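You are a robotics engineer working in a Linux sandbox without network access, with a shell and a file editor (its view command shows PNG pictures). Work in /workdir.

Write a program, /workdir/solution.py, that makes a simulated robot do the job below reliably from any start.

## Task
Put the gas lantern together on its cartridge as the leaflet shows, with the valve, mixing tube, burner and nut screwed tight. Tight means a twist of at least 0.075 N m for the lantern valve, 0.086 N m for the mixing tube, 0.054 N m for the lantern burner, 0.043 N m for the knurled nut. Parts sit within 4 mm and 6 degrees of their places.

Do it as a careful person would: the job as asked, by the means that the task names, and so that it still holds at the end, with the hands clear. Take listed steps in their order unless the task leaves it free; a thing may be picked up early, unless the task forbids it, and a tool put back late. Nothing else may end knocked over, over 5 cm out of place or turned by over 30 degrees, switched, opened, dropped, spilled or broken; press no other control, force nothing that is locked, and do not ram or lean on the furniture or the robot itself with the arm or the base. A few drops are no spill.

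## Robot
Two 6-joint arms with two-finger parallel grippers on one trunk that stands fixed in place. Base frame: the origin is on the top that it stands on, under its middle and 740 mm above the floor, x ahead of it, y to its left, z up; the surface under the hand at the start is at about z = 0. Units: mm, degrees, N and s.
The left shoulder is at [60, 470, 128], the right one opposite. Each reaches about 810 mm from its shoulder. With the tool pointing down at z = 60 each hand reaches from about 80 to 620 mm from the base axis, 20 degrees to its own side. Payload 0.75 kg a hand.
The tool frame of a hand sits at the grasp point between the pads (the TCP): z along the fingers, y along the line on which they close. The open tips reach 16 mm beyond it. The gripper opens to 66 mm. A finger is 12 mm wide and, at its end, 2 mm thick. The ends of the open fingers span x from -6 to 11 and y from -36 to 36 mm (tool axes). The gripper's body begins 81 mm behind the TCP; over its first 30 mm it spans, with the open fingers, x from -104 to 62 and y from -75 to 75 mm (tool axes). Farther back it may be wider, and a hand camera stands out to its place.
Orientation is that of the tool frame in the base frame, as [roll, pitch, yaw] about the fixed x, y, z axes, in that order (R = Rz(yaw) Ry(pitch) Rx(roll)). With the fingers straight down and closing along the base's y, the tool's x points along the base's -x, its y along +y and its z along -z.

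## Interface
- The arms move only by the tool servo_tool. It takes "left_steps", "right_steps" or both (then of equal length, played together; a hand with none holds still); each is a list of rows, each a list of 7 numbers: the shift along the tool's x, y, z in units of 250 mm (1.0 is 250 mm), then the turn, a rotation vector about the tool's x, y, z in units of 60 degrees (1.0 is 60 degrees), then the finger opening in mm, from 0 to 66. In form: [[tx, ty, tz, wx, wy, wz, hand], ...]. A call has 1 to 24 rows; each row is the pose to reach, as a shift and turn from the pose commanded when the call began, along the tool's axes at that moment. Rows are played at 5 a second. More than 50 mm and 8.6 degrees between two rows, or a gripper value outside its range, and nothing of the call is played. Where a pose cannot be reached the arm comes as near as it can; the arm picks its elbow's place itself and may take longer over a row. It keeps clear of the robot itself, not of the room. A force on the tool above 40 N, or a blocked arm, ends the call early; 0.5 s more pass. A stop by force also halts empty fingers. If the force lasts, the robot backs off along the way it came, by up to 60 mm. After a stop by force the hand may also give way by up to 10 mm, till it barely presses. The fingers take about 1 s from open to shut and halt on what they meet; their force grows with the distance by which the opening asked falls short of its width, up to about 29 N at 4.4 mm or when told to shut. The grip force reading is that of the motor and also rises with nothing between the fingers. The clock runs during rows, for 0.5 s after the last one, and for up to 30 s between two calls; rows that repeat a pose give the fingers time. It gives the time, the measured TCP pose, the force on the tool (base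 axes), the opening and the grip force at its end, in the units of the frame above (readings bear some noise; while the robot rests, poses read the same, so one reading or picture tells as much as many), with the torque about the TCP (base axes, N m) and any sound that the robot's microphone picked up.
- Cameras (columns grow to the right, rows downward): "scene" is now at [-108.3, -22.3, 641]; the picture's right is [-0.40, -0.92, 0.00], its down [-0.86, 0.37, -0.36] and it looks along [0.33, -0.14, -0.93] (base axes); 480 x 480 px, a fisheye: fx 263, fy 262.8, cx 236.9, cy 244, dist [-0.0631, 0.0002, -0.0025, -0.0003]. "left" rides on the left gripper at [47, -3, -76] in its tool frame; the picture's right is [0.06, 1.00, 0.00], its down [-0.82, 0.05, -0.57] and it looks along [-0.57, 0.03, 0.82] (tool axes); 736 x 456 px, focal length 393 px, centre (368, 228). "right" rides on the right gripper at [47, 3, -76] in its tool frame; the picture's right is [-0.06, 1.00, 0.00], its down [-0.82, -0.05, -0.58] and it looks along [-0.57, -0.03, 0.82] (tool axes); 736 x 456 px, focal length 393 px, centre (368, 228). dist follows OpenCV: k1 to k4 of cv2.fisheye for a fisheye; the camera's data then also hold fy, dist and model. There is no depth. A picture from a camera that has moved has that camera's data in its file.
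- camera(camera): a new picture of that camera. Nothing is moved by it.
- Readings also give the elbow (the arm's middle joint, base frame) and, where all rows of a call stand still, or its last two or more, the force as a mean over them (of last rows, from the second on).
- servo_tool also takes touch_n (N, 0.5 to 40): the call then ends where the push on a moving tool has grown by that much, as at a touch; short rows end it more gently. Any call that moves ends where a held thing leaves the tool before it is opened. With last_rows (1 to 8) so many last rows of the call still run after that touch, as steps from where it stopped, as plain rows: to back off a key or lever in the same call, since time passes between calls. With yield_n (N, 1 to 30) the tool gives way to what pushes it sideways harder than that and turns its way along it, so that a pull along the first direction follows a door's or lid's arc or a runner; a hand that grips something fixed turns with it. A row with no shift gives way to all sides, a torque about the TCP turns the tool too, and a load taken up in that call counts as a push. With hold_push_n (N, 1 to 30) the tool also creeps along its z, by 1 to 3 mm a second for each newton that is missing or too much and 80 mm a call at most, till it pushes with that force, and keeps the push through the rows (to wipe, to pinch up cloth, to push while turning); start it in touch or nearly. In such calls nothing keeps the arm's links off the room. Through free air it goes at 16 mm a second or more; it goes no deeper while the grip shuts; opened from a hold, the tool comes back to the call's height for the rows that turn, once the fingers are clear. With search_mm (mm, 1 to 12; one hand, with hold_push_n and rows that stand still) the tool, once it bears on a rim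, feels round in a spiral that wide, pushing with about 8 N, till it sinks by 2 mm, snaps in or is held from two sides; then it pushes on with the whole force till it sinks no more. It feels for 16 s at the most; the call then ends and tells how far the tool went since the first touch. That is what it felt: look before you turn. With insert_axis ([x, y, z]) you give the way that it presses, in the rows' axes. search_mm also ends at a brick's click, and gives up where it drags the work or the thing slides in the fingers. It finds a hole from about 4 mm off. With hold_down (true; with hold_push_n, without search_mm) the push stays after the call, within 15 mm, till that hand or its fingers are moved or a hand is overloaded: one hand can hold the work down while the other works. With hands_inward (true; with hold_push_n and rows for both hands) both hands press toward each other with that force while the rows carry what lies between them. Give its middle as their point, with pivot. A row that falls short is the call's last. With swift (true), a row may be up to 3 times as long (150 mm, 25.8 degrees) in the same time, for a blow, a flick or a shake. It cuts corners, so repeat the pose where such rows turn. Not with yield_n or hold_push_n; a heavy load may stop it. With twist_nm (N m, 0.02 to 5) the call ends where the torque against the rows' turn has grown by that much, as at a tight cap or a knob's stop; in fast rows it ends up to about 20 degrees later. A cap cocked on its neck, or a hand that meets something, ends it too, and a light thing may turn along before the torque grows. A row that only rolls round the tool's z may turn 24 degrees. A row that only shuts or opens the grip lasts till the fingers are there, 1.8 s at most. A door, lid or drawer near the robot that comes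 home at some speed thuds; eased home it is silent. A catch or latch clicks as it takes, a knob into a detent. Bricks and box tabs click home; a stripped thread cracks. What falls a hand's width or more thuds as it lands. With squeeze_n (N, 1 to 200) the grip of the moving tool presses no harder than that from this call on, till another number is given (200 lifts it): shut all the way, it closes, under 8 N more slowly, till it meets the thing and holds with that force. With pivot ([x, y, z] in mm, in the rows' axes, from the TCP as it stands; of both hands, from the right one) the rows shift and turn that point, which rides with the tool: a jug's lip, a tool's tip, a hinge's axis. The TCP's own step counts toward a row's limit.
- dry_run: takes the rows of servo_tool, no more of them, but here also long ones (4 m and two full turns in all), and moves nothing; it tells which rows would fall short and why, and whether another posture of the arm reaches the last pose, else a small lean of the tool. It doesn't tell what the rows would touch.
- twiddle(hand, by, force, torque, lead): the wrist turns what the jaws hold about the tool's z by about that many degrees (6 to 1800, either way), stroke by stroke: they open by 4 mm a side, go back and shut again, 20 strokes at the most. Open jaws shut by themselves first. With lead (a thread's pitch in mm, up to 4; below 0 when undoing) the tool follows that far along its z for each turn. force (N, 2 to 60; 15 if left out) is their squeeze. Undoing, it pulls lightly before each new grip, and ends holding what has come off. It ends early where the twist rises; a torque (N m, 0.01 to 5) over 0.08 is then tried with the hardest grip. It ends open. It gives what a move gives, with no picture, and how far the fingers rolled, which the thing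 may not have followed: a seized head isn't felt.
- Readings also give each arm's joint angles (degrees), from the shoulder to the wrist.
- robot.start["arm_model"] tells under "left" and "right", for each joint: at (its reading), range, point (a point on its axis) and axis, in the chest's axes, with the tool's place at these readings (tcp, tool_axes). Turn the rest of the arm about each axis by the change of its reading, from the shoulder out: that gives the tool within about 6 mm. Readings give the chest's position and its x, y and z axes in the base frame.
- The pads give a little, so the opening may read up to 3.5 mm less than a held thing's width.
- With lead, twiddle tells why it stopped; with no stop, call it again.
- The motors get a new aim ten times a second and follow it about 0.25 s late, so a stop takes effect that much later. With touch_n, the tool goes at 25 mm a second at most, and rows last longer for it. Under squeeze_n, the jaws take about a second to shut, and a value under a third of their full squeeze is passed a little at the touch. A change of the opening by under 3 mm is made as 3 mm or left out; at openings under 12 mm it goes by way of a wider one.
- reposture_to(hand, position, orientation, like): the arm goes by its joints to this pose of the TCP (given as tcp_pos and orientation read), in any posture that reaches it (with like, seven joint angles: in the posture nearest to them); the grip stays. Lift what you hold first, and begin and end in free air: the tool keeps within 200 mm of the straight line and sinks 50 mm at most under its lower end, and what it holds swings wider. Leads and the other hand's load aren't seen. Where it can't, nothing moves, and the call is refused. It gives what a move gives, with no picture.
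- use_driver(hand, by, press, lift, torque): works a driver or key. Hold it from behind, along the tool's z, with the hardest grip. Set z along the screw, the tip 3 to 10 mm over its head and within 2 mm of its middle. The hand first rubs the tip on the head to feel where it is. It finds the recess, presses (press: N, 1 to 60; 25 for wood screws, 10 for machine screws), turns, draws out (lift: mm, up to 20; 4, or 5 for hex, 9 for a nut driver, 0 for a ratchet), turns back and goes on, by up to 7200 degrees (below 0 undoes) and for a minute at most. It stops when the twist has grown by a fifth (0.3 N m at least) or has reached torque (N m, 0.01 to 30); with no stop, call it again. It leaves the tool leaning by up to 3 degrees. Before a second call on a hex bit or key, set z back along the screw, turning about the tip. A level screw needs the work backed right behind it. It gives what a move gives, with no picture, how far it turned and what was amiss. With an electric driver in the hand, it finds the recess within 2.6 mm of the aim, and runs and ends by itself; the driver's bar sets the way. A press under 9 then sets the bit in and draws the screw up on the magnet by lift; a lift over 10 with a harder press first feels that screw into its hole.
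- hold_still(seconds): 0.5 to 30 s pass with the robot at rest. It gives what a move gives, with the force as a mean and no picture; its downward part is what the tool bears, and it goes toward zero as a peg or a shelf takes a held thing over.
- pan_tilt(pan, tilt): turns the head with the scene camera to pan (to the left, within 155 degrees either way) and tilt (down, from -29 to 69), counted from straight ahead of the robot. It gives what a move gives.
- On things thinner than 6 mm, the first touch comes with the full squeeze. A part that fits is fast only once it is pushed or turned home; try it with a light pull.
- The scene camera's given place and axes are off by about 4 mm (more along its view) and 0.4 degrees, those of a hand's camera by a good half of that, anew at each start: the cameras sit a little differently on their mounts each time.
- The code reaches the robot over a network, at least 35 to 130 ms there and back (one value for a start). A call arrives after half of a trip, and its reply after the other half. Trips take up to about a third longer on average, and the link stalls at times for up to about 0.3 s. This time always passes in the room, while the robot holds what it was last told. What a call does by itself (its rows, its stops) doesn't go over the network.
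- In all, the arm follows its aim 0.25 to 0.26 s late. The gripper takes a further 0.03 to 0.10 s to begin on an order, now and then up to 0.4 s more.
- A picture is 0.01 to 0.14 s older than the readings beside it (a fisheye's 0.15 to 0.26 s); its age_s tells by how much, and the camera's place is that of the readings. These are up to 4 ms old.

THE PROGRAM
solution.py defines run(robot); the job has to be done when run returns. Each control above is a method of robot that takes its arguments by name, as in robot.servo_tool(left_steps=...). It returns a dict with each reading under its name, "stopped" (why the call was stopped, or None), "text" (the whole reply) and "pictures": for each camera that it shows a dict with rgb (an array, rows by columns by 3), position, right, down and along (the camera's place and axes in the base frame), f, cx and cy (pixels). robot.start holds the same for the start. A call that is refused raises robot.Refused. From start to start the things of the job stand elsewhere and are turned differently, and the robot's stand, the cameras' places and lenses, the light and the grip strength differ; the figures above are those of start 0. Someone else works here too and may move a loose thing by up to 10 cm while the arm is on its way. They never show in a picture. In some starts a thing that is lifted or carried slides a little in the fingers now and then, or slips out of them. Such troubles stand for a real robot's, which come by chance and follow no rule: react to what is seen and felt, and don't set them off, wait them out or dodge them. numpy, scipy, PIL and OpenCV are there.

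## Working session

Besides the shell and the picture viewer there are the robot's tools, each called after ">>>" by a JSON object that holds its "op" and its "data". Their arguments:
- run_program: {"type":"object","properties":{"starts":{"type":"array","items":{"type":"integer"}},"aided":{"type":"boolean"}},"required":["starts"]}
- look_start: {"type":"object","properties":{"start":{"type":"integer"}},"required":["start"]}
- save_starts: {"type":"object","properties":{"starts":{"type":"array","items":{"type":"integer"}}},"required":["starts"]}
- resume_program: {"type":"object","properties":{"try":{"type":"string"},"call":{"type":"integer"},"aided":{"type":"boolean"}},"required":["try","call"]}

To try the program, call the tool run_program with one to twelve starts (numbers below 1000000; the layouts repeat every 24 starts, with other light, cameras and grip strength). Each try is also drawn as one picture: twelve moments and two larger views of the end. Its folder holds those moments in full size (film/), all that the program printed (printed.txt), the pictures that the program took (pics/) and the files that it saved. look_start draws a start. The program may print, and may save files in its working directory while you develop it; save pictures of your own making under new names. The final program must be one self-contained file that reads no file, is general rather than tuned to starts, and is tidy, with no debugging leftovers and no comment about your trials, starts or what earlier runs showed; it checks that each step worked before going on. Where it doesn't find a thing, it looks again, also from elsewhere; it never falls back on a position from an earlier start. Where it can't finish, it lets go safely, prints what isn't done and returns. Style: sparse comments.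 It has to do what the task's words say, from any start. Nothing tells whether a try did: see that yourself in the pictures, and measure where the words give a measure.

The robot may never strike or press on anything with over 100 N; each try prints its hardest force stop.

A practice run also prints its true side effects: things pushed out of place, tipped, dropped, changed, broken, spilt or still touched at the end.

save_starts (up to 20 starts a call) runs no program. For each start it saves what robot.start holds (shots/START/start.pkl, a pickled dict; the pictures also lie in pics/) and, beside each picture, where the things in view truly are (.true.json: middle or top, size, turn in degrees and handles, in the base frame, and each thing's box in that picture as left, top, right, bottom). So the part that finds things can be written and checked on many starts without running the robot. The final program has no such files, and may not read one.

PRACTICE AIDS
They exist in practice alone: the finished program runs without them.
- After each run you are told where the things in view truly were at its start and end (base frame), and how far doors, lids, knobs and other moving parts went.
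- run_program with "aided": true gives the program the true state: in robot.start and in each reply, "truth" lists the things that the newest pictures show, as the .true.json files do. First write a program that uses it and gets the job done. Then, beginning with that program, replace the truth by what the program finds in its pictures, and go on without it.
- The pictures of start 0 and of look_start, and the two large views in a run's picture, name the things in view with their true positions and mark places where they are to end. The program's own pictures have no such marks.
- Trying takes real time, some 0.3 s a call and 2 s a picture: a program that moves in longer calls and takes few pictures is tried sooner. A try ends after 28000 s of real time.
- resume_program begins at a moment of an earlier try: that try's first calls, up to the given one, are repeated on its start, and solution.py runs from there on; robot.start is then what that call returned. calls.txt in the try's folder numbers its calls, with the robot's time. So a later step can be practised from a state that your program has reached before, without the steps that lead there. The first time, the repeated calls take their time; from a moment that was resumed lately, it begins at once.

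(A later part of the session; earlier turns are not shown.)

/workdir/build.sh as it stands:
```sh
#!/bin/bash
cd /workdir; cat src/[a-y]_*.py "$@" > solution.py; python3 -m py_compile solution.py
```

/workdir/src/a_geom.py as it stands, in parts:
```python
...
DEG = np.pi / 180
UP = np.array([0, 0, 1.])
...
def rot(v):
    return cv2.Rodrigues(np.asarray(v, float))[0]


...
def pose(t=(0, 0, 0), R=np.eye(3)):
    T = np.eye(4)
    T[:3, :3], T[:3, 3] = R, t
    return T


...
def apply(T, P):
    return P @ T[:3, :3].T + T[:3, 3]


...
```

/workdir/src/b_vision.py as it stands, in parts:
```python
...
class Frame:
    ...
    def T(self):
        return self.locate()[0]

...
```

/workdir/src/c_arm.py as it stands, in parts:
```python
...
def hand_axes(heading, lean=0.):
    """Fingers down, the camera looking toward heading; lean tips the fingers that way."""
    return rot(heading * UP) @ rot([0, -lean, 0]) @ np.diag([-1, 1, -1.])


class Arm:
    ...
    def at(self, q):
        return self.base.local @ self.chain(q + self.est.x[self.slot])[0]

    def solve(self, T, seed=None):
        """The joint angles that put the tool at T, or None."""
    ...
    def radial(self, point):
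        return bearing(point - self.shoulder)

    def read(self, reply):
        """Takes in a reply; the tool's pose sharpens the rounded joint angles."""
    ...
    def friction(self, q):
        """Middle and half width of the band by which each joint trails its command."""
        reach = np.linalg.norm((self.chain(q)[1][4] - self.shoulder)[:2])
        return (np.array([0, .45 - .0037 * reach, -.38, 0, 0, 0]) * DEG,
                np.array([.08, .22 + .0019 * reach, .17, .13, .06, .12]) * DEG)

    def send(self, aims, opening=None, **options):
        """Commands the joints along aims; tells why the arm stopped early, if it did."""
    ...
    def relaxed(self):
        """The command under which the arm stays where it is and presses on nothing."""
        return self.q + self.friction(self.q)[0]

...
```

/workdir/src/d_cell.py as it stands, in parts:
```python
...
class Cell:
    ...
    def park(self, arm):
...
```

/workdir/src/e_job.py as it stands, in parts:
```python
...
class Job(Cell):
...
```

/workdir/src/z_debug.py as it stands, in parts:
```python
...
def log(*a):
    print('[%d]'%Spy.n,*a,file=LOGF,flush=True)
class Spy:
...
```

```bash
cd /workdir && for s in 0 21; do echo == $s; sed -n '/survey/,$p' runs/012_start$s/log.txt | grep -v -E '^(left|right|chest|head|time)' | cut -c1-260; done
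```

```text
== 0
[94] survey False cpu 26.831602657
[94] left off [ 0.25 -0.05 -0.46 -1.64 -0.71  1.59] sd [0.48 0.12 0.12 0.04 0.11 0.06] base [-3.56  0.09 -0.96 -0.04  0.28  0.  ] eye [ 1.41  0.91 -1.74 -0.12 -0.26 -0.3 ] sd [0.07 0.09 0.07 0.03 0.04 0.04]
[94] right off [-0.3  -0.48  0.27  1.26 -0.49  3.27] sd [0.48 0.13 0.15 0.09 0.15 0.13] base [ 2.99 -0.06  0.48 -0.02  0.3   0.  ] eye [ 0.31  0.48  3.24 -0.26  0.06  0.03] sd [0.06 0.08 0.06 0.03 0.03 0.04]
[94] cartridge [173.78   1.46  -0.02] ([178.0, 0.0, 48.0], [0.0, 95.0], 'yaw', -90.0, 'tilt', 0, '@', 94)
[94] valve [105.08 202.7    0.03] ([93.0, 201.0, 22.0], [0.0, 44.0], 'yaw', -87.0, 'tilt', 0, '@', 94)
[94] holder [171.52 205.28   0.02] ([169.0, 204.0, 6.0], [0.0, 12.0], 'yaw', -77.0, 'tilt', 0, '@', 94)
[94] seat [  3.98 225.45  -0.02] ([1.0, 225.0, 8.0], [0.0, 15.0], 'yaw', -90.0, 'tilt', 0, '@', 94)
[94] tube [267.41 189.42   0.  ] ([265.0, 188.0, 28.0], [0.0, 55.0], 'yaw', -87.0, 'tilt', 0, '@', 94)
[94] burner [358.19 259.29  -0.  ] ([356.0, 257.0, 47.0], [0.0, 94.0], 'yaw', -89.0, 'tilt', 0, '@', 94)
[94] mantle [274.67 277.96   0.01] ([272.0, 276.0, 15.0], [0.0, 30.0], 'yaw', -87.0, 'tilt', 0, '@', 94)
[94] globe [ 236.31 -249.12   -0.05] ([265.0, -318.0, 50.0], [0.0, 100.0], 'yaw', -88.0, 'tilt', 0, '@', 94)
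[94] shield [ 128.79 -132.52    0.01] ([125.0, -134.0, 7.0], [0.0, 14.0], 'yaw', -90.0, 'tilt', 0, '@', 94)
[94] hood [ 154.69 -312.98    0.02] ([150.0, -314.0, 13.0], [0.0, 25.0], 'yaw', -77.0, 'tilt', 0, '@', 94)
[94] nut [  17.35 -178.61    0.02] ([13.0, -180.0, 10.0], [0.0, 20.0], 'yaw', -110.0, 'tilt', 0, '@', 94)
[94] CHECKPOINT survey
[94] [[19.87 20.01 -1.4 ]
 [19.5  24.47 -0.62]
 [19.1  20.82 -0.88]]
[97]    fit valve score 0.68 n 276 share 1.00 d 198 (0.1s)
[97]       -> valve True surprise 0.2 moved [-0.04  0.07  0.02] [0.01 0.   0.01]
[99]    fit valve score 0.65 n 353 share 1.00 d 154 (0.1s)
[99]       -> valve True surprise 0.6 moved [0.04 0.08 0.09] [0.02 0.   0.  ]
[110] settled [ 1.22 -0.05  0.61]
[112] width 15.1 at [-1.69 -0.54 -0.43  0.    0.   -0.  ]
[114]    fit valve score 0.73 n 227 share 0.59 d 134 (0.1s)
[114]       -> valve True surprise 0.4 moved [ 0.26 -0.13  0.28] [-0.01 -0.14  0.  ]
[114] held [-0.02  0.23 47.29] [  0.14  -0.4  -57.29] width 15.1
[116]    fit valve score 0.72 n 227 share 0.59 d 134 (0.1s)
[116]       -> valve True surprise 0.0 moved [ 0.01  0.   -0.04] [ 0.02 -0.02 -0.  ]
[116]    fit cartridge score 0.66 n 169 share 0.63 d 254 (0.0s)
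[116]       -> cartridge True surprise 2.8 moved [-0.14  0.27  0.11] [-0.01  0.02  0.02]
[118]    fit valve score 0.68 n 227 share 0.59 d 134 (0.1s)
[118]       -> valve True surprise 0.0 moved [-0.  0.  0.] [-0.    0.01 -0.  ]
[118]    fit cartridge score 0.60 n 162 share 0.56 d 229 (0.0s)
[118]       -> cartridge True surprise 2.0 moved [0.04 0.18 0.07] [-0.01  0.    0.  ]
[118]  foot [-1.19 -0.53 99.44] lag [-0.01 -0.16 -0.14 -0.24 -0.12 -0.18] q6 -1.8 F [0.5, -1.6, 1.1] M [0.16, 0.1, 0.01] w 15.1
[126] [0.29 1.69 1.89]
[126]  foot [-0.42 -1.62 96.11] lag [ 0.02 -0.46 -0.19 -0.2   0.04 -0.21] q6 -1.8 F [-1.0, 1.9, -0.7] M [-0.13, 0.02, 0.01] w 15.1
[126] CHECKPOINT over
[127] down foot [-0.67 -0.89 94.58] lag [ 0.01 -0.18 -0.46 -0.2   0.16 -0.21] q6 -1.8 F [-0.7, -2.6, 0.5] M [0.19, 0.08, 0.0] w 15.1
[128] down foot [-0.66  0.03 89.37] lag [ 0.01 -0.49 -0.48 -0.14  0.06 -0.21] q6 -1.8 F [-2.0, 7.2, -2.3] M [-0.22, -0.19, 0.03] w 15.1
[129] down foot [-0.81 -0.03 89.21] lag [ 0.02 -0.21 -0.46 -0.19  0.05 -0.21] q6 -1.8 F [-2.5, 2.9, 5.2] M [0.01, -0.19, 0.05] w 15.1
[130] down foot [-1.01  0.05 89.08] lag [ 0.    0.07 -0.46 -0.2   0.02 -0.22] q6 -1.8 F [-0.8, 0.3, 9.7] M [0.1, -0.14, 0.03] w 15.1
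[131] down foot [-1.01  0.13 89.08] lag [ 0.    0.38 -0.47 -0.19  0.02 -0.22] q6 -1.8 F [-1.7, 6.4, 5.4] M [-0.16, -0.14, -0.01] w 15.1
[132] down foot [-1.01  0.13 89.08] lag [ 0.    0.68 -0.47 -0.19  0.02 -0.22] q6 -1.8 F [-0.4, 4.7, 11.5] M [0.03, -0.07, 0.0] w 15.1
[133] down foot [-1.03  0.23 89.01] lag [ 0.    0.92 -0.4  -0.19 -0.08 -0.22] q6 -1.8 F [-1.8, 7.5, 8.4] M [-0.25, -0.17, 0.02] w 15.1
[134] down foot [-1.04  0.27 88.99] lag [ 0.    1.19 -0.34 -0.19 -0.15 -0.22] q6 -1.8 F [-0.5, 4.0, 14.0] M [0.07, -0.11, -0.02] w 15.1
[135] down foot [-1.04  0.19 88.98] lag [ 0.    1.48 -0.33 -0.19 -0.14 -0.22] q6 -1.8 F [-1.9, 5.1, 16.6] M [0.17, -0.07, 0.01] w 15.1
[136] down foot [-0.93  0.21 88.91] lag [-0.03  1.77 -0.34 -0.11 -0.13 -0.34] q6 -1.7 F [-1.3, 6.8, 16.1] M [0.09, 0.01, 0.0] w 15.1
[137]    fit valve score 0.63 n 229 share 0.59 d 134 (0.1s)
[137]       -> valve True surprise 7.7 moved [ 0.06 -0.1   0.01] [-0.15 -0.09  0.  ]
[137]    fit cartridge score 0.61 n 173 share 0.56 d 220 (0.0s)
[137]       -> cartridge True surprise 7.4 moved [-0.41  0.06 -0.04] [-0.01  0.04  0.02]
[137] ([160.0, -1.0, 111.0], [89.0, 133.0], 'yaw', -84.0, 'tilt', 0, '@', 137)
[137] CHECKPOINT on
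[138] tw foot [-5.51  0.15 93.05] lag [ -0.22  -0.25   3.69  -0.71  -4.49 173.4 ] q6 -175.4 F [-0.4, -2.3, 1.1] M [0.04, -0.04, 0.0] w 66.0
[138] time_s: 375.1
fingers rolled: 195.0
strokes: 4
[139] ([179.0, -1.0, 111.0], [89.0, 133.0], 'yaw', 85.0, 'tilt', 0, '@', 139) ([178.0, 0.0, 48.0], [0.0, 95.0], 'yaw', -89.0, 'tilt', 0, '@', 139)
[140] tw foot [-4.6   2.2  81.83] lag [ -0.39  -0.65   2.18  -0.04  -3.18 173.19] q6 -175.2 F [0.2, 2.4, -0.6] M [-0.04, 0.08, -0.03] w 44.9
[141] ([176.0, 6.0, 110.0], [88.0, 132.0], 'yaw', 117.0, 'tilt', 0, '@', 141) ([176.0, -2.0, 48.0], [0.0, 95.0], 'yaw', -117.0, 'tilt', 0, '@', 141)
[142]    REPLY twiddle the grip shut on nothing []
[142] tw foot [-7.08  4.89 90.97] lag [ -0.36   0.45   2.12  -0.52  -4.05 148.39] q6 -150.4 F [-0.2, 1.2, -0.3] M [-0.17, 0.11, -0.02] w 15.4
[143] ([155.0, 7.0, 109.0], [87.0, 131.0], 'yaw', -109.0, 'tilt', 0, '@', 143) ([170.0, -1.0, 48.0], [0.0, 95.0], 'yaw', -126.0, 'tilt', 0, '@', 143)
[144]    REPLY twiddle the twist at the wrist rose to the torque asked for []
[144] tw foot [-6.51  5.04 87.34] lag [-0.16  0.79  0.87 -0.82 -2.8  52.4 ] q6 -54.4 F [0.2, -0.5, 1.7] M [0.05, 0.07, 0.01] w 25.0
[145] ([161.0, 18.0, 108.0], [86.0, 130.0], 'yaw', -143.0, 'tilt', 0, '@', 145) ([171.0, 3.0, 48.0], [0.0, 95.0], 'yaw', -157.0, 'tilt', 0, '@', 145)
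== 21
[36] survey True cpu 19.997385901
[36] left off [-0.34  0.26 -0.31 -0.32  2.7  -2.17] sd [0.49 0.14 0.17 0.1  0.18 0.1 ] base [ 4.85 -0.2  -0.24  0.02  0.07  0.  ] eye [-0.08  2.35  0.27 -0.06  0.02 -0.04] sd [0.09 0.11 0.09 0.04 0.04 0.06]
[36] right off [ 0.33 -0.1   0.15 -0.21 -2.67  2.94] sd [0.48 0.13 0.15 0.07 0.15 0.18] base [-5.08  0.09  0.05 -0.06  0.14  0.  ] eye [ 0.43 -0.54  2.74 -0.06  0.03 -0.  ] sd [0.1  0.12 0.09 0.04 0.05 0.06]
[36] cartridge [171.54   1.36  -0.02] ([178.0, 0.0, 48.0], [0.0, 95.0], 'yaw', -90.0, 'tilt', 0, '@', 36)
[36] valve [ 64.04 180.46  -0.02] ([55.0, 177.0, 22.0], [0.0, 44.0], 'yaw', -71.0, 'tilt', 0, '@', 36)
[36] holder [127.66 189.43   0.03] ([128.0, 188.0, 6.0], [0.0, 12.0], 'yaw', -99.0, 'tilt', 0, '@', 36)
[36] seat [ 79.74 293.36   0.02] ([80.0, 293.0, 8.0], [0.0, 15.0], 'yaw', -64.0, 'tilt', 0, '@', 36)
[36] tube [281.34  73.01   0.01] ([281.0, 71.0, 28.0], [0.0, 55.0], 'yaw', -99.0, 'tilt', 0, '@', 36)
[36] burner [382.11 185.75  -0.02] ([383.0, 183.0, 47.0], [0.0, 94.0], 'yaw', -107.0, 'tilt', 0, '@', 36)
[36] mantle [293.45 291.93  -0.02] ([295.0, 290.0, 15.0], [0.0, 30.0], 'yaw', -59.0, 'tilt', 0, '@', 36)
[36] guard [ 265.5  -168.36   -0.01] ([263.0, -171.0, 36.0], [0.0, 72.0], 'yaw', -87.0, 'tilt', 0, '@', 36)
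[36] globe [ 283.58 -304.33    0.01] ([281.0, -306.0, 50.0], [0.0, 100.0], 'yaw', -86.0, 'tilt', 0, '@', 36)
[36] shield [ 177.48 -137.86    0.03] ([175.0, -139.0, 7.0], [0.0, 14.0], 'yaw', -90.0, 'tilt', 0, '@', 36)
[36] hood [  57.99 -269.85    0.01] ([55.0, -270.0, 13.0], [0.0, 25.0], 'yaw', -95.0, 'tilt', 0, '@', 36)
[36] nut [ 151.37 -240.12   -0.  ] ([149.0, -241.0, 10.0], [0.0, 20.0], 'yaw', -85.0, 'tilt', 0, '@', 36)
[36] CHECKPOINT survey
[36] [[19.92 19.95 -1.56]
 [19.14 19.95 -1.82]
 [19.14 19.95 -1.29]]
[39]    fit valve score 0.71 n 280 share 1.00 d 195 (0.1s)
[39]       -> valve True surprise 1.3 moved [-0.19  0.11  0.03] [0.01 0.01 0.03]
[41]    fit valve score 0.69 n 359 share 1.00 d 152 (0.1s)
[41]       -> valve True surprise 0.8 moved [-0.05  0.11  0.16] [ 0.01  0.   -0.01]
[50] settled [-0.66  1.47  0.56]
[52] width 14.9 at [ 0.8  -1.78 -0.57 -0.01 -0.01 -0.  ]
[54]    fit valve score 0.75 n 246 share 0.61 d 131 (0.1s)
[54]       -> valve True surprise 0.4 moved [-0.15  0.18  0.32] [ 0.17 -0.33 -0.  ]
[54] held [ 2.49 -0.14 47.07] [ -0.82   0.22 -57.29] width 14.9
[56]    fit valve score 0.73 n 247 share 0.62 d 131 (0.1s)
[56]       -> valve True surprise 0.1 moved [0.01 0.02 0.01] [ 0.01 -0.04 -0.  ]
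[56]    fit cartridge score 0.70 n 169 share 0.63 d 252 (0.0s)
[56]       -> cartridge True surprise 2.2 moved [-0.26 -0.    0.12] [0.   0.02 0.02]
[58]    fit valve score 0.69 n 247 share 0.62 d 131 (0.1s)
[58]       -> valve True surprise 0.0 moved [0.   0.01 0.  ] [ 0.01 -0.01  0.  ]
[58]    fit cartridge score 0.62 n 178 share 0.61 d 227 (0.0s)
[58]       -> cartridge True surprise 4.3 moved [-0.32  0.17  0.05] [-0.01  0.03  0.05]
[58]  foot [ -0.73  -2.44 101.44] lag [-0.37 -0.28  0.03  0.36 -0.19 -0.09] q6 3.1 F [0.1, -2.2, 1.9] M [0.16, 0.03, -0.01] w 14.9
[66] [ 0.89  0.61 -1.36]
[66]  foot [-0.87 -0.67 99.36] lag [-0.14 -0.29 -0.09  0.05 -0.17  0.07] q6 2.9 F [0.2, 0.2, 1.1] M [0.15, 0.01, 0.0] w 14.9
[66] CHECKPOINT over
[67] down foot [-0.87 -1.31 96.78] lag [-0.16 -0.29 -0.1   0.04  0.03  0.07] q6 2.9 F [-0.5, 1.9, -0.2] M [-0.07, -0.02, -0.02] w 14.9
[68] down foot [-0.59 -1.45 96.07] lag [-0.13  0.04 -0.28  0.05  0.28  0.08] q6 2.9 F [0.5, -1.7, 1.4] M [0.15, 0.0, 0.01] w 14.9
[69] down foot [-0.67 -0.54 92.78] lag [-0.13 -0.04 -0.3   0.08  0.13  0.08] q6 2.9 F [-0.2, 4.1, 1.4] M [-0.07, -0.01, 0.01] w 14.9
[70] down foot [-0.23 -0.35 91.23] lag [-0.11  0.18 -0.46  0.15  0.31  0.08] q6 2.9 F [0.4, -2.0, 2.2] M [0.17, 0.03, 0.0] w 14.9
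[71] down foot [-0.1   0.26 89.27] lag [-0.1   0.24 -0.46  0.18  0.21  0.08] q6 2.9 F [0.7, 6.2, 2.6] M [-0.14, 0.15, 0.02] w 14.9
[72] down foot [-0.09  0.19 89.22] lag [-0.1   0.51 -0.42  0.18  0.19  0.08] q6 2.9 F [-1.3, 4.9, 4.2] M [-0.17, 0.08, -0.01] w 14.9
[73] down foot [-0.07  0.2  89.22] lag [-0.09  0.81 -0.42  0.17  0.19  0.04] q6 2.9 F [1.2, 0.9, 12.6] M [0.24, 0.16, -0.04] w 14.9
[74] down foot [-0.02  0.29 89.26] lag [-0.11  1.1  -0.39  0.22  0.14  0.03] q6 2.9 F [-0.7, 6.7, 9.4] M [-0.12, 0.08, -0.03] w 14.9
[75] down foot [-0.02  0.29 89.26] lag [-0.11  1.4  -0.39  0.22  0.14  0.03] q6 2.9 F [-0.3, 3.6, 15.6] M [0.25, 0.16, -0.01] w 14.9
[76] down foot [-0.05  0.27 89.15] lag [-0.12  1.62 -0.28  0.23  0.03 -0.03] q6 3.0 F [-1.9, 8.2, 13.2] M [-0.08, 0.09, 0.0] w 14.9
[77]    fit valve score 0.64 n 246 share 0.61 d 131 (0.1s)
[77]       -> valve True surprise 9.1 moved [ 0.01 -0.12  0.01] [-0.19 -0.03  0.01]
[77]    fit cartridge score 0.64 n 173 share 0.57 d 217 (0.0s)
[77]       -> cartridge True surprise 1.2 moved [-0.13  0.07  0.04] [-0.01  0.03  0.01]
[77] ([162.0, -5.0, 111.0], [89.0, 133.0], 'yaw', -59.0, 'tilt', 0, '@', 77)
[77] CHECKPOINT on
[78] tw foot [ 0.74 -1.16 96.37] lag [ -0.15   0.93   2.22   0.02  -3.3  148.23] q6 -145.3 F [-0.8, 3.3, -1.8] M [-0.1, -0.05, 0.02] w 25.0
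[78] time_s: 213.0
fingers rolled: 300.0
strokes: 9
[79] ([167.0, -7.0, 110.0], [88.0, 132.0], 'yaw', 2.0, 'tilt', 0, '@', 79) ([170.0, -6.0, 48.0], [0.0, 95.0], 'yaw', -157.0, 'tilt', 0, '@', 79)
[80]    REPLY twiddle the grip shut on nothing []
[80] tw foot [  0.44  -0.68 101.21] lag [ -0.14   1.49   2.25  -0.04  -3.51 147.38] q6 -144.4 F [0.2, -1.6, 0.6] M [0.08, 0.04, -0.03] w 0.0
[81] ([167.0, -4.0, 110.0], [88.0, 132.0], 'yaw', -8.0, 'tilt', 0, '@', 81) ([167.0, -3.0, 48.0], [0.0, 95.0], 'yaw', 171.0, 'tilt', 0, '@', 81)
[82]    REPLY twiddle the jaws are shut, and hold nothing []
[82] tw foot [  0.54  -0.59 101.17] lag [ -0.13   1.51   2.2   -0.05  -3.48 147.34] q6 -144.4 F [0.7, -1.3, 0.5] M [0.1, -0.03, -0.01] w 0.0
[83] ([167.0, -4.0, 110.0], [88.0, 132.0], 'yaw', -8.0, 'tilt', 0, '@', 83) ([167.0, -3.0, 48.0], [0.0, 95.0], 'yaw', 171.0, 'tilt', 0, '@', 83)
[84]    REPLY twiddle the jaws are shut, and hold nothing []
[84] tw foot [  0.53  -0.59 101.09] lag [ -0.13   1.5    2.2   -0.05  -3.48 147.34] q6 -144.4 F [-0.9, -1.7, 0.4] M [0.04, 0.0, -0.01] w 0.0
[85] ([167.0, -4.0, 110.0], [88.0, 132.0], 'yaw', -8.0, 'tilt', 0, '@', 85) ([167.0, -3.0, 48.0], [0.0, 95.0], 'yaw', 171.0, 'tilt', 0, '@', 85)
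```

```bash
cd /workdir && cat dev/e6.py; sed -n 1,40p dev/k5.py; sed -n '58,70p' runs/012_start21/calls.txt
```

```text
import numpy as np,cv2,pickle
from scipy.spatial.transform import Rotation as Rot
def down(yaw=0., tilt=0.):
    return rotv([0,0,np.radians(yaw)])@rotv([0,-np.radians(tilt),0])@np.diag([-1,1,-1.])
def run(robot):
    LOG=[]
    for side,sg in(('left',1),('right',-1)):
        ch=Chain(robot.start['arm_model'][side])
        def rd(r): return ch.refine(np.radians(r[side+'_joint angles'])[IDX],np.array(r[side+'_tcp_pos']),rpy(r[side+'_orientation']))
        for pos,tilt in (([170,10*sg,270],0),([170,20*sg,140],0),([200,250*sg,140],15),([280,330*sg,260],0)):
            hd=np.degrees(np.arctan2(pos[1]-470*sg,pos[0]-60)); R=down(hd,tilt); p=np.array(pos,float)
            r=robot.reposture_to(hand=side,position=pos,orientation=[float(x) for x in Rot.from_matrix(R).as_euler('xyz',degrees=True)])
            if not LOG: print(r['text'])
            if pos[2]==260: break
            q=rd(r); qc=q.copy()
            for _ in range(6):
                p1,R1,P,A=ch.fk(qc); J=np.vstack([np.cross(A,p1-P).T,A.T]); qc+=np.linalg.solve(J,np.r_[p-p1,logr(R@R1.T)])
            L=[(qc.copy(),q)]; amp=np.radians([.6,1.6,1.3,.8,.8,.8])*[1,1,1,1,-1,1]; q0=qc.copy()
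            for u in [.5,1,.75,.5,.25,0,-.25,-.5,-.6,-.7,-.8,-.9,-1,-.5,0,.25,.5,.6,.7,.8,.9,1,1,1,-1,1,-1]:
                qn=q0+amp*u; p0,R0,_,_=ch.fk(qc); p1,R1,_,_=ch.fk(qn)
                row=[float(x) for x in np.r_[R0.T@(p1-p0)/250,np.degrees(logr(R0.T@R1))/60,66]]
                rows=[[x/2 for x in row[:6]]+[66],row,row]
                r=robot.servo_tool(**{side+'_steps':rows}); qc=qn; L.append((qc.copy(),rd(r)))
            LOG.append((side,pos,np.array(L)))
    pickle.dump(LOG,open('log.pkl','wb'))
import sys; sys.path.insert(0,'dev')
from ba import *
from scipy.optimize import least_squares
runs,pics,geo=pickle.load(open('dev/ba.pkl','rb'))
def cp(ch,side,q,x,z):
    p,R,P,A=ch.fk(q+np.radians(x[:6])+np.r_[0,z[8:12]*(q[1:5]-np.radians([10,80,0,100]))*.01,z[12]*q[5]*.01]); pm,Rm=mountof(side,x)
    u=(P[2]-P[1])/306; w=(P[4]-P[2])/300
    p=p+A[1]*z[0]+u*z[1]+w*z[2]; Q=rotv(np.radians([z[3],z[4],0])+np.cross(A[0],A[1])*np.radians(z[5]))
    Q2=rotv(u*np.radians(z[6])); Q3=rotv(np.cross(A[1],w)*np.radians(z[7]))
    p=P[2]+Q3@(p-P[2]); p=P[1]+Q2@(p-P[1]); p=P[1]+Q@(p-P[1]); R=Q@Q2@Q3@R
    return p+R@pm+x[18:21],R@Rm
for label,free in (('none',[]),('tang',[0]),('len',[1,2]),('tilt',[3,4]),('roll',[5]),('upper',[6]),('fore',[7]),('gain',[8,9,11,12])):
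  tot=[]; Z=[]
  for rk,r in runs.items():
    for side in MOUNT:
        P=[p for p in pics if p['run']==rk and p['side']==side]; ii=list(range(6))+list(range(12,21))
        def f(y):
            x=np.zeros(NK); x[ii]=y[:15]; z=np.zeros(13); z[free]=y[15:]; out=[]
            for p in P:
                pk,Rk=cp(r['ch'][side],side,p['q'],x,z); out.append(np.r_[(p['p']-pk)/.25,np.degrees(logr(p['R']@Rk.T))/.06])
            return np.r_[np.concatenate(out),(x[12:18]-r['x'][side][12:18])/np.r_[[.03]*3,[.2]*3]]
        s=least_squares(f,np.r_[r['x'][side][ii],np.zeros(len(free))]); e=s.fun[:-6].reshape(-1,6)*np.r_[[.25]*3,[.06]*3]; tot.append(e); Z.append(np.r_[s.x[12],s.x[15:]].round(2).tolist())
  print(label,np.vstack(tot).std(0).round(3).tolist(),Z)
58 128.5 s camera
59 130.1 s servo_tool
60 131.5 s servo_tool
61 133.0 s servo_tool
62 134.3 s servo_tool
63 135.7 s servo_tool
64 137.1 s servo_tool
65 138.6 s servo_tool
66 140.0 s servo_tool
67 141.0 s servo_tool
68 142.0 s servo_tool
69 143.0 s servo_tool
70 144.0 s servo_tool
```

View /workdir/runs/012_start21/v077.jpg

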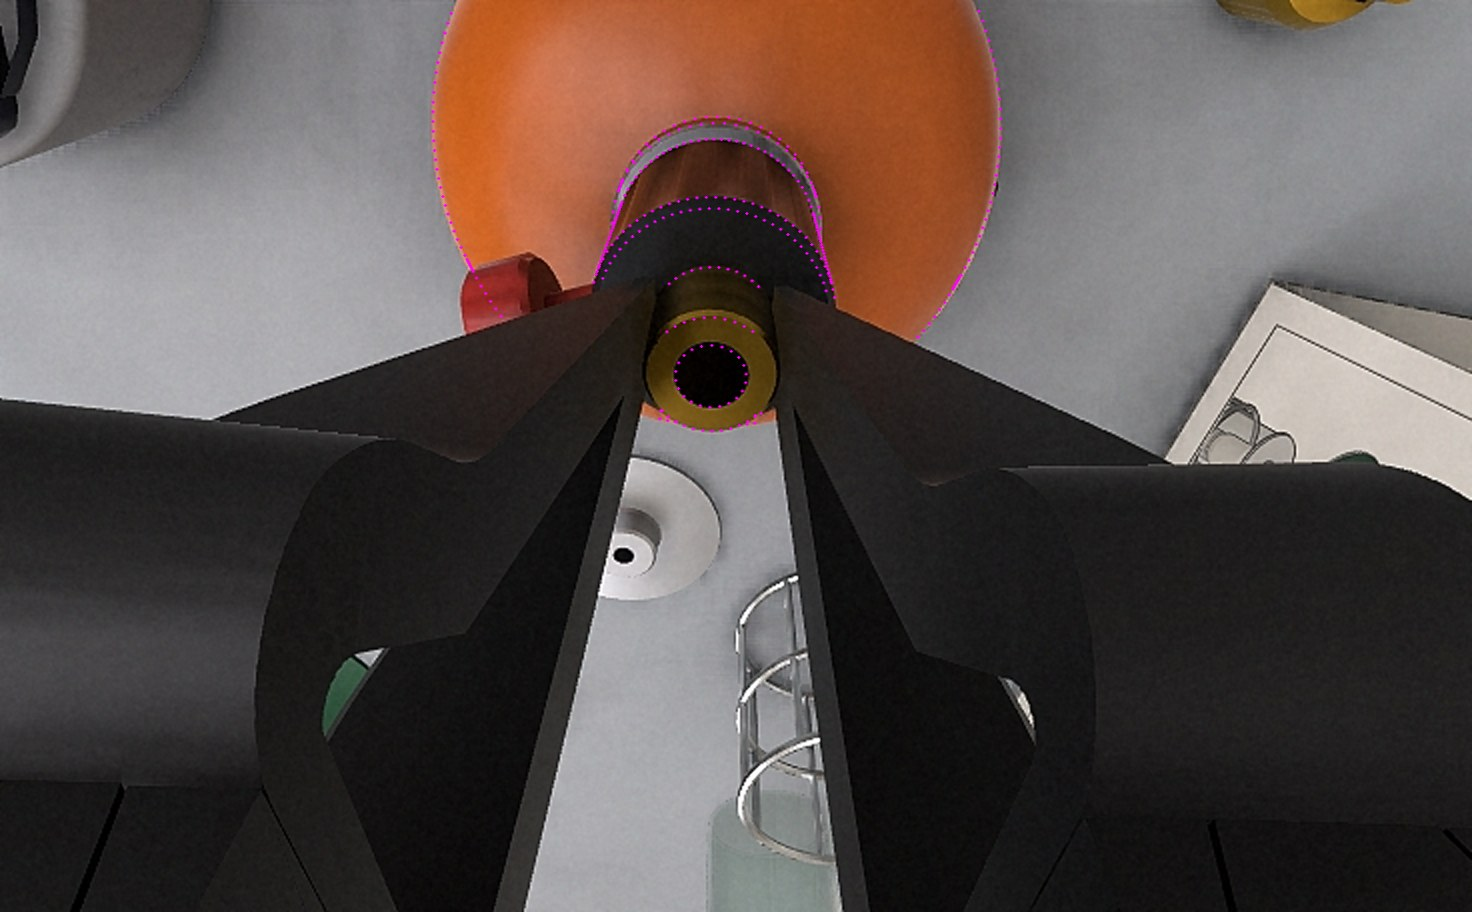

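```bash
cd /workdir && cat > dev/x3.py <<'E'
def rpy(R): return [float(np.degrees(x)) for x in (np.arctan2(R[2,1],R[2,2]),-np.arcsin(R[2,0]),np.arctan2(R[1,0],R[0,0]))]
def run(robot):
    robot=Spy(robot); c=Job(robot)
    c.park(c.arms[1]); arm=c.arms[0]
    p=np.array([170,10,170.]); T=pose(p,hand_axes(arm.radial(p)))
    q0=arm.solve(T); arm.read(robot.reposture_to(hand='left',position=p.tolist(),orientation=rpy(T[:3,:3]))); arm.aim=q0.copy()
    def show(tag): log(tag,'aim',((arm.aim-q0)/DEG).round(2),'q',((arm.q-q0)/DEG).round(2),'lag',((arm.aim-arm.q)/DEG).round(2),arm.reply['left_ft_force'],arm.reply['left_wrist_torque'])
    show('start')
    arm.send([arm.relaxed()]*2); show('relax')
    for k in range(3): arm.send([arm.aim]); show('hold')
    E=np.eye(6)*DEG
    for j in (4,3):
        a=arm.aim.copy()
        for k in range(4):
            arm.send([a-.6*E[j]]*2+[a+.2*E[j]]*2); show('bf%d'%j)
        for k in range(3):
            arm.send([a-.8*E[j]]*2+[a+x*E[j] for x in (-.6,-.4,-.2,0,.2,.2)]); show('ramp%d'%j)
        for k in range(8):
            arm.send([arm.aim+.06*E[j]]); show('st%d'%j)
        arm.send([arm.relaxed()]*2); show('relax')
    for k in range(10):
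        arm.send([arm.aim+(.25 if k<5 else .12)*E[1]]); show('sh')
    a=arm.aim.copy()
    for k in range(3):
        arm.send([a-3.6*E[1]]*3+[a-1*E[1],a-.5*E[1],a,a]); show('shbf')
    arm.send([arm.relaxed()]*2); show('relax')
    a=arm.aim.copy(); b=np.array([.5,2,.8,.6,.6,0])*DEG; l=np.array([.1,1.1,.2,.15,.1,0])*DEG
    for k in range(4):
        arm.send([a-b]*3+[a+l]*3); show('all')
    for k in range(4):
        arm.send([a-b]*3+[a+l-(b+l)*x for x in (.4,.3,.2,.1,0,0)]); show('allramp')
E
./build.sh src/z_debug.py dev/x3.py
```

```text
(no output)
```

>>> {"op": "run_program", "data": {"starts": [21], "aided": true}}

```text
start 21: the program ran to its end; ended at 78 s after 60 calls; force stops 0; side effects: none; picture: runs/013_start21/film.png
truly, at the start (base frame, mm): globe seat middle [80.0, 293.0, 8.0], turned -64.0 degrees; mesh mantle middle [295.0, 290.0, 15.0], turned -59.0 degrees; wire guard middle [263.0, -171.0, 36.0], turned -87.0 degrees; glass globe middle [281.0, -306.0, 50.0], turned -86.0 degrees; heat shield middle [175.0, -139.0, 7.0], turned -90.0 degrees; lantern hood middle [55.0, -270.0, 13.0], turned -95.0 degrees; lantern valve middle [55.0, 177.0, 22.0], turned -71.0 degrees; mixing tube middle [281.0, 71.0, 28.0], turned -99.0 degrees; lantern burner middle [383.0, 183.0, 47.0], turned -107.0 degrees; knurled nut middle [149.0, -241.0, 10.0], turned -85.0 degrees; lantern leaflet middle [447.0, -197.0, 133.0], turned -84.0 degrees; gas cartridge middle [178.0, 0.0, 48.0], turned -90.0 degrees; jet holder middle [128.0, 188.0, 6.0], turned -99.0 degrees
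truly, at the end (base frame, mm): globe seat middle [80.0, 293.0, 8.0], turned -64.0 degrees; mesh mantle middle [295.0, 290.0, 15.0], turned -59.0 degrees; wire guard middle [263.0, -171.0, 36.0], turned -87.0 degrees; glass globe middle [281.0, -306.0, 50.0], turned -86.0 degrees; heat shield middle [175.0, -139.0, 7.0], turned -90.0 degrees; lantern hood middle [55.0, -270.0, 13.0], turned -95.0 degrees; lantern valve middle [55.0, 177.0, 22.0], turned -71.0 degrees; lantern burner middle [383.0, 183.0, 47.0], turned -107.0 degrees; knurled nut middle [149.0, -241.0, 10.0], turned -85.0 degrees; gas cartridge middle [178.0, 0.0, 48.0], turned -90.0 degrees; jet holder middle [128.0, 188.0, 6.0], turned -99.0 degrees; lantern leaflet middle [447.0, -197.0, 133.0], turned -84.0 degrees
```

```bash
cd /workdir && cat runs/013_start21/log.txt | sed 's/  */ /g' | cut -c1-200
```

```text
[2] start aim [0. 0. 0. 0. 0. 0.] q [-0.2 2.74 -0.37 0.08 0.42 0.55] lag [ 0.2 -2.74 0.37 -0.08 -0.42 -0.55] [2.6, -9.1, 1.2] [0.11, 0.04, 0.02]
[3] relax aim [-0.2 1.4 -0.75 0.08 0.42 0.55] q [-0.03 2.42 0.04 -0.04 0.2 0.43] lag [-0.17 -1.02 -0.79 0.11 0.22 0.11] [-0.3, 3.0, -1.0] [-0.11, -0.06, 0.01]
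[4] hold aim [-0.2 1.4 -0.75 0.08 0.42 0.55] q [-0.06 2.4 0.03 -0. 0.21 0.42] lag [-0.15 -1.01 -0.78 0.08 0.21 0.12] [-1.4, 2.7, -2.1] [-0.05, -0.03, 0.0]
[5] hold aim [-0.2 1.4 -0.75 0.08 0.42 0.55] q [-0.06 2.4 0.02 -0. 0.21 0.42] lag [-0.14 -1.01 -0.77 0.08 0.21 0.12] [-1.5, 2.1, -2.6] [-0.06, -0.07, 0.0]
[6] hold aim [-0.2 1.4 -0.75 0.08 0.42 0.55] q [-0.06 2.39 0.01 -0. 0.21 0.42] lag [-0.14 -1. -0.76 0.08 0.21 0.12] [-0.5, 2.0, -1.6] [-0.1, -0.06, -0.02]
[7] bf4 aim [-0.2 1.4 -0.75 0.08 0.62 0.55] q [-0.06 2.42 -0.2 0.07 0.23 0.47] lag [-0.14 -1.02 -0.55 0.01 0.39 0.08] [1.0, -4.6, 2.5] [0.15, -0.02, 0.0]
[8] bf4 aim [-0.2 1.4 -0.75 0.08 0.62 0.55] q [-0.16 2.41 -0.17 0.11 0.54 0.36] lag [-0.04 -1.01 -0.58 -0.03 0.08 0.18] [-0.9, 4.8, -2.1] [-0.1, -0.06, 0.04]
[9] bf4 aim [-0.2 1.4 -0.75 0.08 0.62 0.55] q [-0.17 2.38 -0.29 0.2 0.62 0.36] lag [-0.03 -0.99 -0.46 -0.13 0. 0.19] [-0.8, 4.2, -1.6] [-0.14, -0.03, -0.03]
[10] bf4 aim [-0.2 1.4 -0.75 0.08 0.62 0.55] q [-0.19 2.41 -0.37 -0. 0.33 0.35] lag [-0.01 -1.02 -0.38 0.08 0.29 0.19] [-0.9, 1.7, -0.1] [-0.12, -0.03, 0.04]
[11] ramp4 aim [-0.2 1.4 -0.75 0.08 0.62 0.55] q [-0.18 2.39 -0.35 0.1 0.56 0.36] lag [-0.02 -0.99 -0.39 -0.02 0.06 0.19] [-1.5, 2.6, -1.2] [-0.12, -0.04, 0.02]
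[12] ramp4 aim [-0.2 1.4 -0.75 0.08 0.62 0.55] q [-0.21 2.39 -0.41 0.19 0.21 0.34] lag [ 0.01 -0.99 -0.34 -0.11 0.41 0.21] [-0.1, 0.5, -0.6] [-0.12, -0.04, -0.02]
[13] ramp4 aim [-0.2 1.4 -0.75 0.08 0.62 0.55] q [-0.18 2.41 -0.41 -0. -0.01 0.36] lag [-0.02 -1.01 -0.34 0.08 0.63 0.19] [1.3, -3.6, 0.7] [-0.16, -0.1, 0.0]
[14] st4 aim [-0.2 1.4 -0.75 0.08 0.68 0.55] q [-0.19 2.39 -0.39 -0. 0.61 0.35] lag [-0.02 -1. -0.36 0.08 0.07 0.19] [-0.7, 3.9, -1.5] [-0.14, -0.06, -0.03]
[15] st4 aim [-0.2 1.4 -0.75 0.08 0.74 0.55] q [-0.18 2.39 -0.4 -0. 0.61 0.36] lag [-0.02 -0.99 -0.35 0.08 0.13 0.19] [-0.2, 2.6, -2.1] [-0.13, -0.03, 0.0]
[16] st4 aim [-0.2 1.4 -0.75 0.08 0.8 0.55] q [-0.18 2.38 -0.41 -0. 0.62 0.36] lag [-0.02 -0.99 -0.34 0.08 0.18 0.19] [-0.7, 2.4, -1.0] [-0.14, -0.1, -0.01]
[17] st4 aim [-0.2 1.4 -0.75 0.08 0.86 0.55] q [-0.19 2.4 -0.46 -0. 0.65 0.35] lag [-0.01 -1.01 -0.29 0.08 0.21 0.19] [-1.4, 2.0, -0.7] [-0.09, -0.05, -0.02]
[18] st4 aim [-0.2 1.4 -0.75 0.08 0.92 0.55] q [-0.19 2.41 -0.47 -0. 0.64 0.35] lag [-0.01 -1.01 -0.28 0.08 0.28 0.19] [-0.5, 0.2, 0.0] [-0.11, -0.02, -0.01]
[19] st4 aim [-0.2 1.4 -0.75 0.08 0.98 0.55] q [-0.18 2.41 -0.48 -0. 0.7 0.36] lag [-0.02 -1.02 -0.26 0.08 0.28 0.19] [1.2, -2.7, 2.5] [0.05, 0.01, 0.0]
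[20] st4 aim [-0.2 1.4 -0.75 0.08 1.04 0.55] q [-0.18 2.4 -0.41 -0. 0.64 0.36] lag [-0.02 -1. -0.34 0.08 0.4 0.19] [1.6, -3.4, 1.4] [0.03, 0.04, 0.02]
[21] st4 aim [-0.2 1.4 -0.75 0.08 1.1 0.55] q [-0.18 2.39 -0.4 0. 0.65 0.36] lag [-0.03 -1. -0.35 0.07 0.45 0.19] [0.7, -1.5, -0.6] [-0.07, -0.04, 0.0]
[22] relax aim [-0.18 1.06 -0.78 0. 0.65 0.36] q [-0.17 2.39 -0.41 0. 0.81 0.36] lag [-0.01 -1.33 -0.37 -0. -0.17 -0. ] [-2.4, 3.6, -2.9] [-0.1, -0.05, 0.02]
[23] bf3 aim [-0.18 1.06 -0.78 0.2 0.65 0.36] q [-0.17 2.41 -0.49 -0.14 0.63 0.36] lag [-0.01 -1.35 -0.29 0.34 0.01 -0. ] [-0.6, 3.0, -2.0] [-0.14, -0.11, -0.04]
[24] bf3 aim [-0.18 1.06 -0.78 0.2 0.65 0.36] q [-0.19 2.39 -0.5 0.15 0.71 0.35] lag [ 0.01 -1.33 -0.28 0.05 -0.07 0.01] [-0.6, 2.8, -2.0] [-0.14, -0.1, -0.01]
[25] bf3 aim [-0.18 1.06 -0.78 0.2 0.65 0.36] q [-0.16 2.38 -0.5 0.01 0.52 0.37] lag [-0.02 -1.32 -0.28 0.19 0.12 -0.01] [1.3, -4.5, 1.4] [0.03, 0.0, -0.03]
[26] bf3 aim [-0.18 1.06 -0.78 0.2 0.65 0.36] q [-0.18 2.37 -0.49 -0.1 0.53 0.36] lag [-0. -1.32 -0.28 0.3 0.12 -0. ] [1.4, -4.2, 1.4] [0.05, -0.03, -0.01]
[27] ramp3 aim [-0.18 1.06 -0.78 0.2 0.65 0.36] q [-0.17 2.35 -0.5 0. 0.57 0.36] lag [-0.01 -1.29 -0.27 0.2 0.08 -0. ] [0.2, 0.6, -1.0] [-0.09, -0.06, 0.02]
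[28] ramp3 aim [-0.18 1.06 -0.78 0.2 0.65 0.36] q [-0.18 2.35 -0.53 -0.2 0.56 0.36] lag [ 0. -1.3 -0.25 0.4 0.08 -0. ] [1.5, -3.3, 1.3] [0.0, -0.02, -0.03]
[29] ramp3 aim [-0.18 1.06 -0.78 0.2 0.65 0.36] q [-0.16 2.34 -0.49 0.11 0.58 0.37] lag [-0.02 -1.28 -0.28 0.09 0.07 -0.01] [1.2, -3.4, 0.1] [0.02, -0.05, 0.01]
[30] st3 aim [-0.18 1.06 -0.78 0.26 0.65 0.36] q [-0.16 2.34 -0.49 0.11 0.58 0.37] lag [-0.02 -1.28 -0.28 0.15 0.07 -0.01] [0.1, 1.4, -2.2] [-0.1, -0.09, 0.02]
[31] st3 aim [-0.18 1.06 -0.78 0.32 0.65 0.36] q [-0.16 2.34 -0.49 0.11 0.58 0.37] lag [-0.02 -1.28 -0.28 0.21 0.07 -0.01] [0.6, -4.0, 1.3] [-0.01, -0.05, 0.01]
[32] st3 aim [-0.18 1.06 -0.78 0.38 0.65 0.36] q [-0.16 2.33 -0.5 0.11 0.58 0.37] lag [-0.02 -1.28 -0.28 0.27 0.06 -0.01] [-0.6, 1.2, -1.9] [-0.1, -0.06, 0.0]
[33] st3 aim [-0.18 1.06 -0.78 0.44 0.65 0.36] q [-0.15 2.32 -0.5 0.11 0.59 0.37] lag [-0.03 -1.27 -0.28 0.33 0.06 -0.01] [-1.0, 1.7, -1.7] [-0.04, -0.06, -0.01]
[34] st3 aim [-0.18 1.06 -0.78 0.5 0.65 0.36] q [-0.15 2.32 -0.5 0.11 0.59 0.37] lag [-0.03 -1.27 -0.28 0.39 0.06 -0.01] [0.1, 1.2, -0.9] [-0.09, -0.01, 0.03]
[35] st3 aim [-0.18 1.06 -0.78 0.56 0.65 0.36] q [-0.16 2.32 -0.51 0.16 0.59 0.36] lag [-0.01 -1.27 -0.26 0.4 0.06 -0. ] [-1.1, 1.1, -1.7] [-0.07, -0.04, 0.0]
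[36] st3 aim [-0.18 1.06 -0.78 0.62 0.65 0.36] q [-0.16 2.32 -0.5 0.61 0.59 0.36] lag [-0.02 -1.26 -0.27 0.01 0.05 -0. ] [0.0, -3.2, 1.4] [0.0, -0.05, -0.01]
[37] st3 aim [-0.18 1.06 -0.78 0.68 0.65 0.36] q [-0.16 2.31 -0.49 0.61 0.6 0.36] lag [-0.02 -1.25 -0.28 0.08 0.05 -0. ] [1.1, -2.9, 1.4] [0.01, -0.05, 0.01]
[38] relax aim [-0.16 0.97 -0.87 0.61 0.6 0.36] q [-0.17 2.3 -0.49 0.6 0.7 0.36] lag [ 0.01 -1.33 -0.38 0. -0.11 0. ] [-0.6, 4.3, -2.8] [-0.13, -0.08, 0.03]
[39] sh aim [-0.16 1.22 -0.87 0.61 0.6 0.36] q [-0.18 2.29 -0.5 0.6 0.71 0.35] lag [ 0.02 -1.07 -0.37 0.01 -0.11 0.01] [-0.7, -1.2, 0.1] [0.14, 0.01, 0.03]
[40] sh aim [-0.16 1.47 -0.87 0.61 0.6 0.36] q [-0.18 2.3 -0.49 0.6 0.51 0.35] lag [ 0.02 -0.82 -0.38 0.01 0.09 0.01] [-0.5, -0.6, 0.8] [0.17, 0.0, 0.01]
[41] sh aim [-0.16 1.72 -0.87 0.61 0.6 0.36] q [-0.21 2.31 -0.5 0.67 0.54 0.34] lag [ 0.06 -0.58 -0.38 -0.06 0.06 0.02] [-1.0, 0.1, 1.1] [0.08, 0.0, 0.01]
[42] sh aim [-0.16 1.97 -0.87 0.61 0.6 0.36] q [-0.22 2.31 -0.5 0.66 0.59 0.33] lag [ 0.06 -0.34 -0.37 -0.06 0. 0.03] [-0.8, 4.9, -1.8] [-0.13, -0.08, -0.03]
[43] sh aim [-0.16 2.22 -0.87 0.61 0.6 0.36] q [-0.21 2.49 -0.5 0.67 0.61 0.34] lag [ 0.05 -0.26 -0.37 -0.06 -0.01 0.02] [-0.6, -0.8, 1.9] [0.2, 0.06, 0.0]
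[44] sh aim [-0.16 2.34 -0.87 0.61 0.6 0.36] q [-0.24 2.52 -0.49 0.7 0.39 0.32] lag [ 0.09 -0.18 -0.38 -0.09 0.21 0.04] [-0.2, 3.0, 1.9] [-0.04, -0.02, 0.02]
[45] sh aim [-0.16 2.46 -0.87 0.61 0.6 0.36] q [-0.24 2.63 -0.49 0.7 0.42 0.33] lag [ 0.08 -0.17 -0.38 -0.1 0.18 0.04] [-1.5, 2.0, 1.5] [0.1, 0.01, -0.03]
[46] sh aim [-0.16 2.58 -0.87 0.61 0.6 0.36] q [-0.24 2.64 -0.47 0.7 0.32 0.32] lag [ 0.08 -0.05 -0.41 -0.09 0.28 0.04] [0.5, -0.2, 3.7] [0.18, 0.02, 0.0]
[47] sh aim [-0.16 2.7 -0.87 0.61 0.6 0.36] q [-0.23 3.18 -0.49 0.7 0.52 0.33] lag [ 0.07 -0.48 -0.38 -0.1 0.08 0.03] [-1.2, 6.2, -1.2] [-0.13, -0.04, 0.0]
[48] sh aim [-0.16 2.82 -0.87 0.61 0.6 0.36] q [-0.23 3.2 -0.5 0.71 0.51 0.33] lag [ 0.07 -0.37 -0.37 -0.1 0.09 0.03] [0.9, 0.9, 1.3] [0.09, 0.03, 0.01]
[49] shbf aim [-0.16 2.82 -0.87 0.61 0.6 0.36] q [-0.17 2.99 -0.48 0.6 0.35 0.35] lag [ 0.01 -0.17 -0.39 0. 0.25 0.01] [-0.3, 1.2, 1.0] [0.04, 0.03, 0.0]
[50] shbf aim [-0.16 2.82 -0.87 0.61 0.6 0.36] q [-0.16 2.95 -0.39 0.59 0.37 0.31] lag [ 0.01 -0.12 -0.49 0.01 0.22 0.05] [-0.8, 3.8, 0.4] [-0.05, 0.03, -0.01]
[51] shbf aim [-0.16 2.82 -0.87 0.61 0.6 0.36] q [-0.06 3.11 -0.17 0.51 0.31 0.36] lag [-0.1 -0.28 -0.7 0.1 0.29 -0. ] [-1.9, 8.1, -2.2] [-0.14, -0.02, 0.0]
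[52] relax aim [-0.06 1.76 -0.55 0.51 0.31 0.36] q [-0.05 3.22 -0.27 0.51 0.33 0.36] lag [-0.01 -1.46 -0.28 -0. -0.03 -0. ] [1.2, -2.6, 0.6] [0.15, 0.03, 0.0]
[53] all aim [ 0.04 2.86 -0.35 0.66 0.41 0.36] q [-0.23 2.77 0.14 0.72 -0. 0.27] lag [ 0.27 0.09 -0.49 -0.06 0.41 0.09] [0.4, -0.9, 1.8] [-0.17, -0.08, 0.03]
[54] all aim [ 0.04 2.86 -0.35 0.66 0.41 0.36] q [-0.13 2.89 -0.19 0.52 0.11 0.27] lag [ 0.17 -0.03 -0.16 0.14 0.29 0.09] [1.0, -0.9, 2.2] [0.0, -0.01, 0.0]
[55] all aim [ 0.04 2.86 -0.35 0.66 0.41 0.36] q [-0.21 3.1 -0.46 0.72 0.45 0.28] lag [ 0.25 -0.24 0.11 -0.06 -0.04 0.08] [-0.8, 0.9, 0.9] [-0.06, -0.05, 0.0]
[56] all aim [ 0.04 2.86 -0.35 0.66 0.41 0.36] q [-0.17 2.94 -0.4 0.7 0.31 0.25] lag [ 0.21 -0.08 0.05 -0.04 0.09 0.11] [0.9, -1.0, 2.0] [-0.15, -0.08, 0.0]
[57] allramp aim [ 0.04 2.86 -0.35 0.66 0.41 0.36] q [-0.04 3.11 -0.2 0.51 0.3 0.37] lag [ 0.08 -0.25 -0.14 0.14 0.11 -0.01] [-0.6, 0.9, 2.2] [0.03, 0.03, -0.01]
[58] allramp aim [ 0.04 2.86 -0.35 0.66 0.41 0.36] q [-0.04 3.19 -0.11 0.77 0.11 0.26] lag [ 0.08 -0.33 -0.24 -0.11 0.3 0.1 ] [-0.4, 2.7, 0.7] [-0.16, -0.02, -0.02]
[59] allramp aim [ 0.04 2.86 -0.35 0.66 0.41 0.36] q [ 0.07 3.26 -0.17 0.51 0.3 0.53] lag [-0.03 -0.4 -0.18 0.15 0.1 -0.17] [-1.1, 3.6, -1.2] [-0.04, -0.02, 0.01]
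[60] allramp aim [ 0.04 2.86 -0.35 0.66 0.41 0.36] q [-0.04 3.09 -0.31 0.8 0.11 0.32] lag [ 0.08 -0.23 -0.03 -0.14 0.3 0.04] [0.6, -0.8, 1.7] [-0.14, -0.02, 0.03]
```

```bash
cd /workdir && cat > dev/x3.py <<'E'
def rpy(R): return [float(np.degrees(x)) for x in (np.arctan2(R[2,1],R[2,2]),-np.arcsin(R[2,0]),np.arctan2(R[1,0],R[0,0]))]
def run(robot):
    robot=Spy(robot); c=Job(robot); rng=np.random.default_rng(0)
    c.park(c.arms[1]); arm=c.arms[0]
    p=np.array([170,10,170.]); T=pose(p,hand_axes(arm.radial(p)))
    q0=arm.solve(T); arm.read(robot.reposture_to(hand='left',position=p.tolist(),orientation=rpy(T[:3,:3]))); arm.aim=q0.copy()
    mid,half=arm.friction(q0); E=np.eye(6)*DEG; R=rot(-arm.radial(p)*UP)
    sh=half*[0,1,0,0,0,0]; up=-.6*E[1]
    amp=np.array([.35,0,.6,.6,.7,0])*DEG
    def s1(): arm.send([q0+mid+sh]*3)
    def s2():
        arm.send([q0+mid+sh+up]*2+[q0+mid+up+amp*k for k in (1,-.85,.7,-.55,.4,-.3,.2,-.1,0)]+[q0+mid+sh+up*k for k in (1,.6,.3,0,0)])
    def s3():
        a=arm.aim.copy(); b=q0+mid+sh; arm.send([b+(a-b)*k for k in (.6,.4,.28,.2,.14,.1,.06,.03,0,0)])
    def s4():
        side=np.sign(q0-arm.q); arm.send([q0+mid+side*half]*3)
    def s5():
        arm.send([q0+mid+sh+up]*2+[q0+mid+up+E[1]*k for k in (-.8,.8,-.8,.8,-.8,.8)]+[q0+mid+sh+up*k for k in (1,.6,.3,0,0)])
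    def s6():
        b=q0+mid+sh; arm.send([b+np.array([.6,-1.2,.8,1,1,0])*DEG]*3+[b+np.array([-.08,0,-.17,-.2,-.2,0])*DEG]*3)
    for name,f in (('plain',s1),('degauss',s2),('slow',s3),('lead',s4),('shake',s5),('same',s6)):
        out=[]
        for k in range(8):
            a=k*2.4; q=arm.solve(pose([10*np.cos(a),10*np.sin(a),18])@T,q0)
            arm.send([q+mid-sh]*2); f()
            out.append(np.r_[R@(apply(arm.at(arm.q),25*UP)-apply(T,25*UP)),(arm.q-q0)[:5]/DEG])
        log(name,'mean',np.mean(out,0).round(2),'sd',np.std(out,0).round(2))
E
./build.sh src/z_debug.py dev/x3.py
```

```text
(no output)
```

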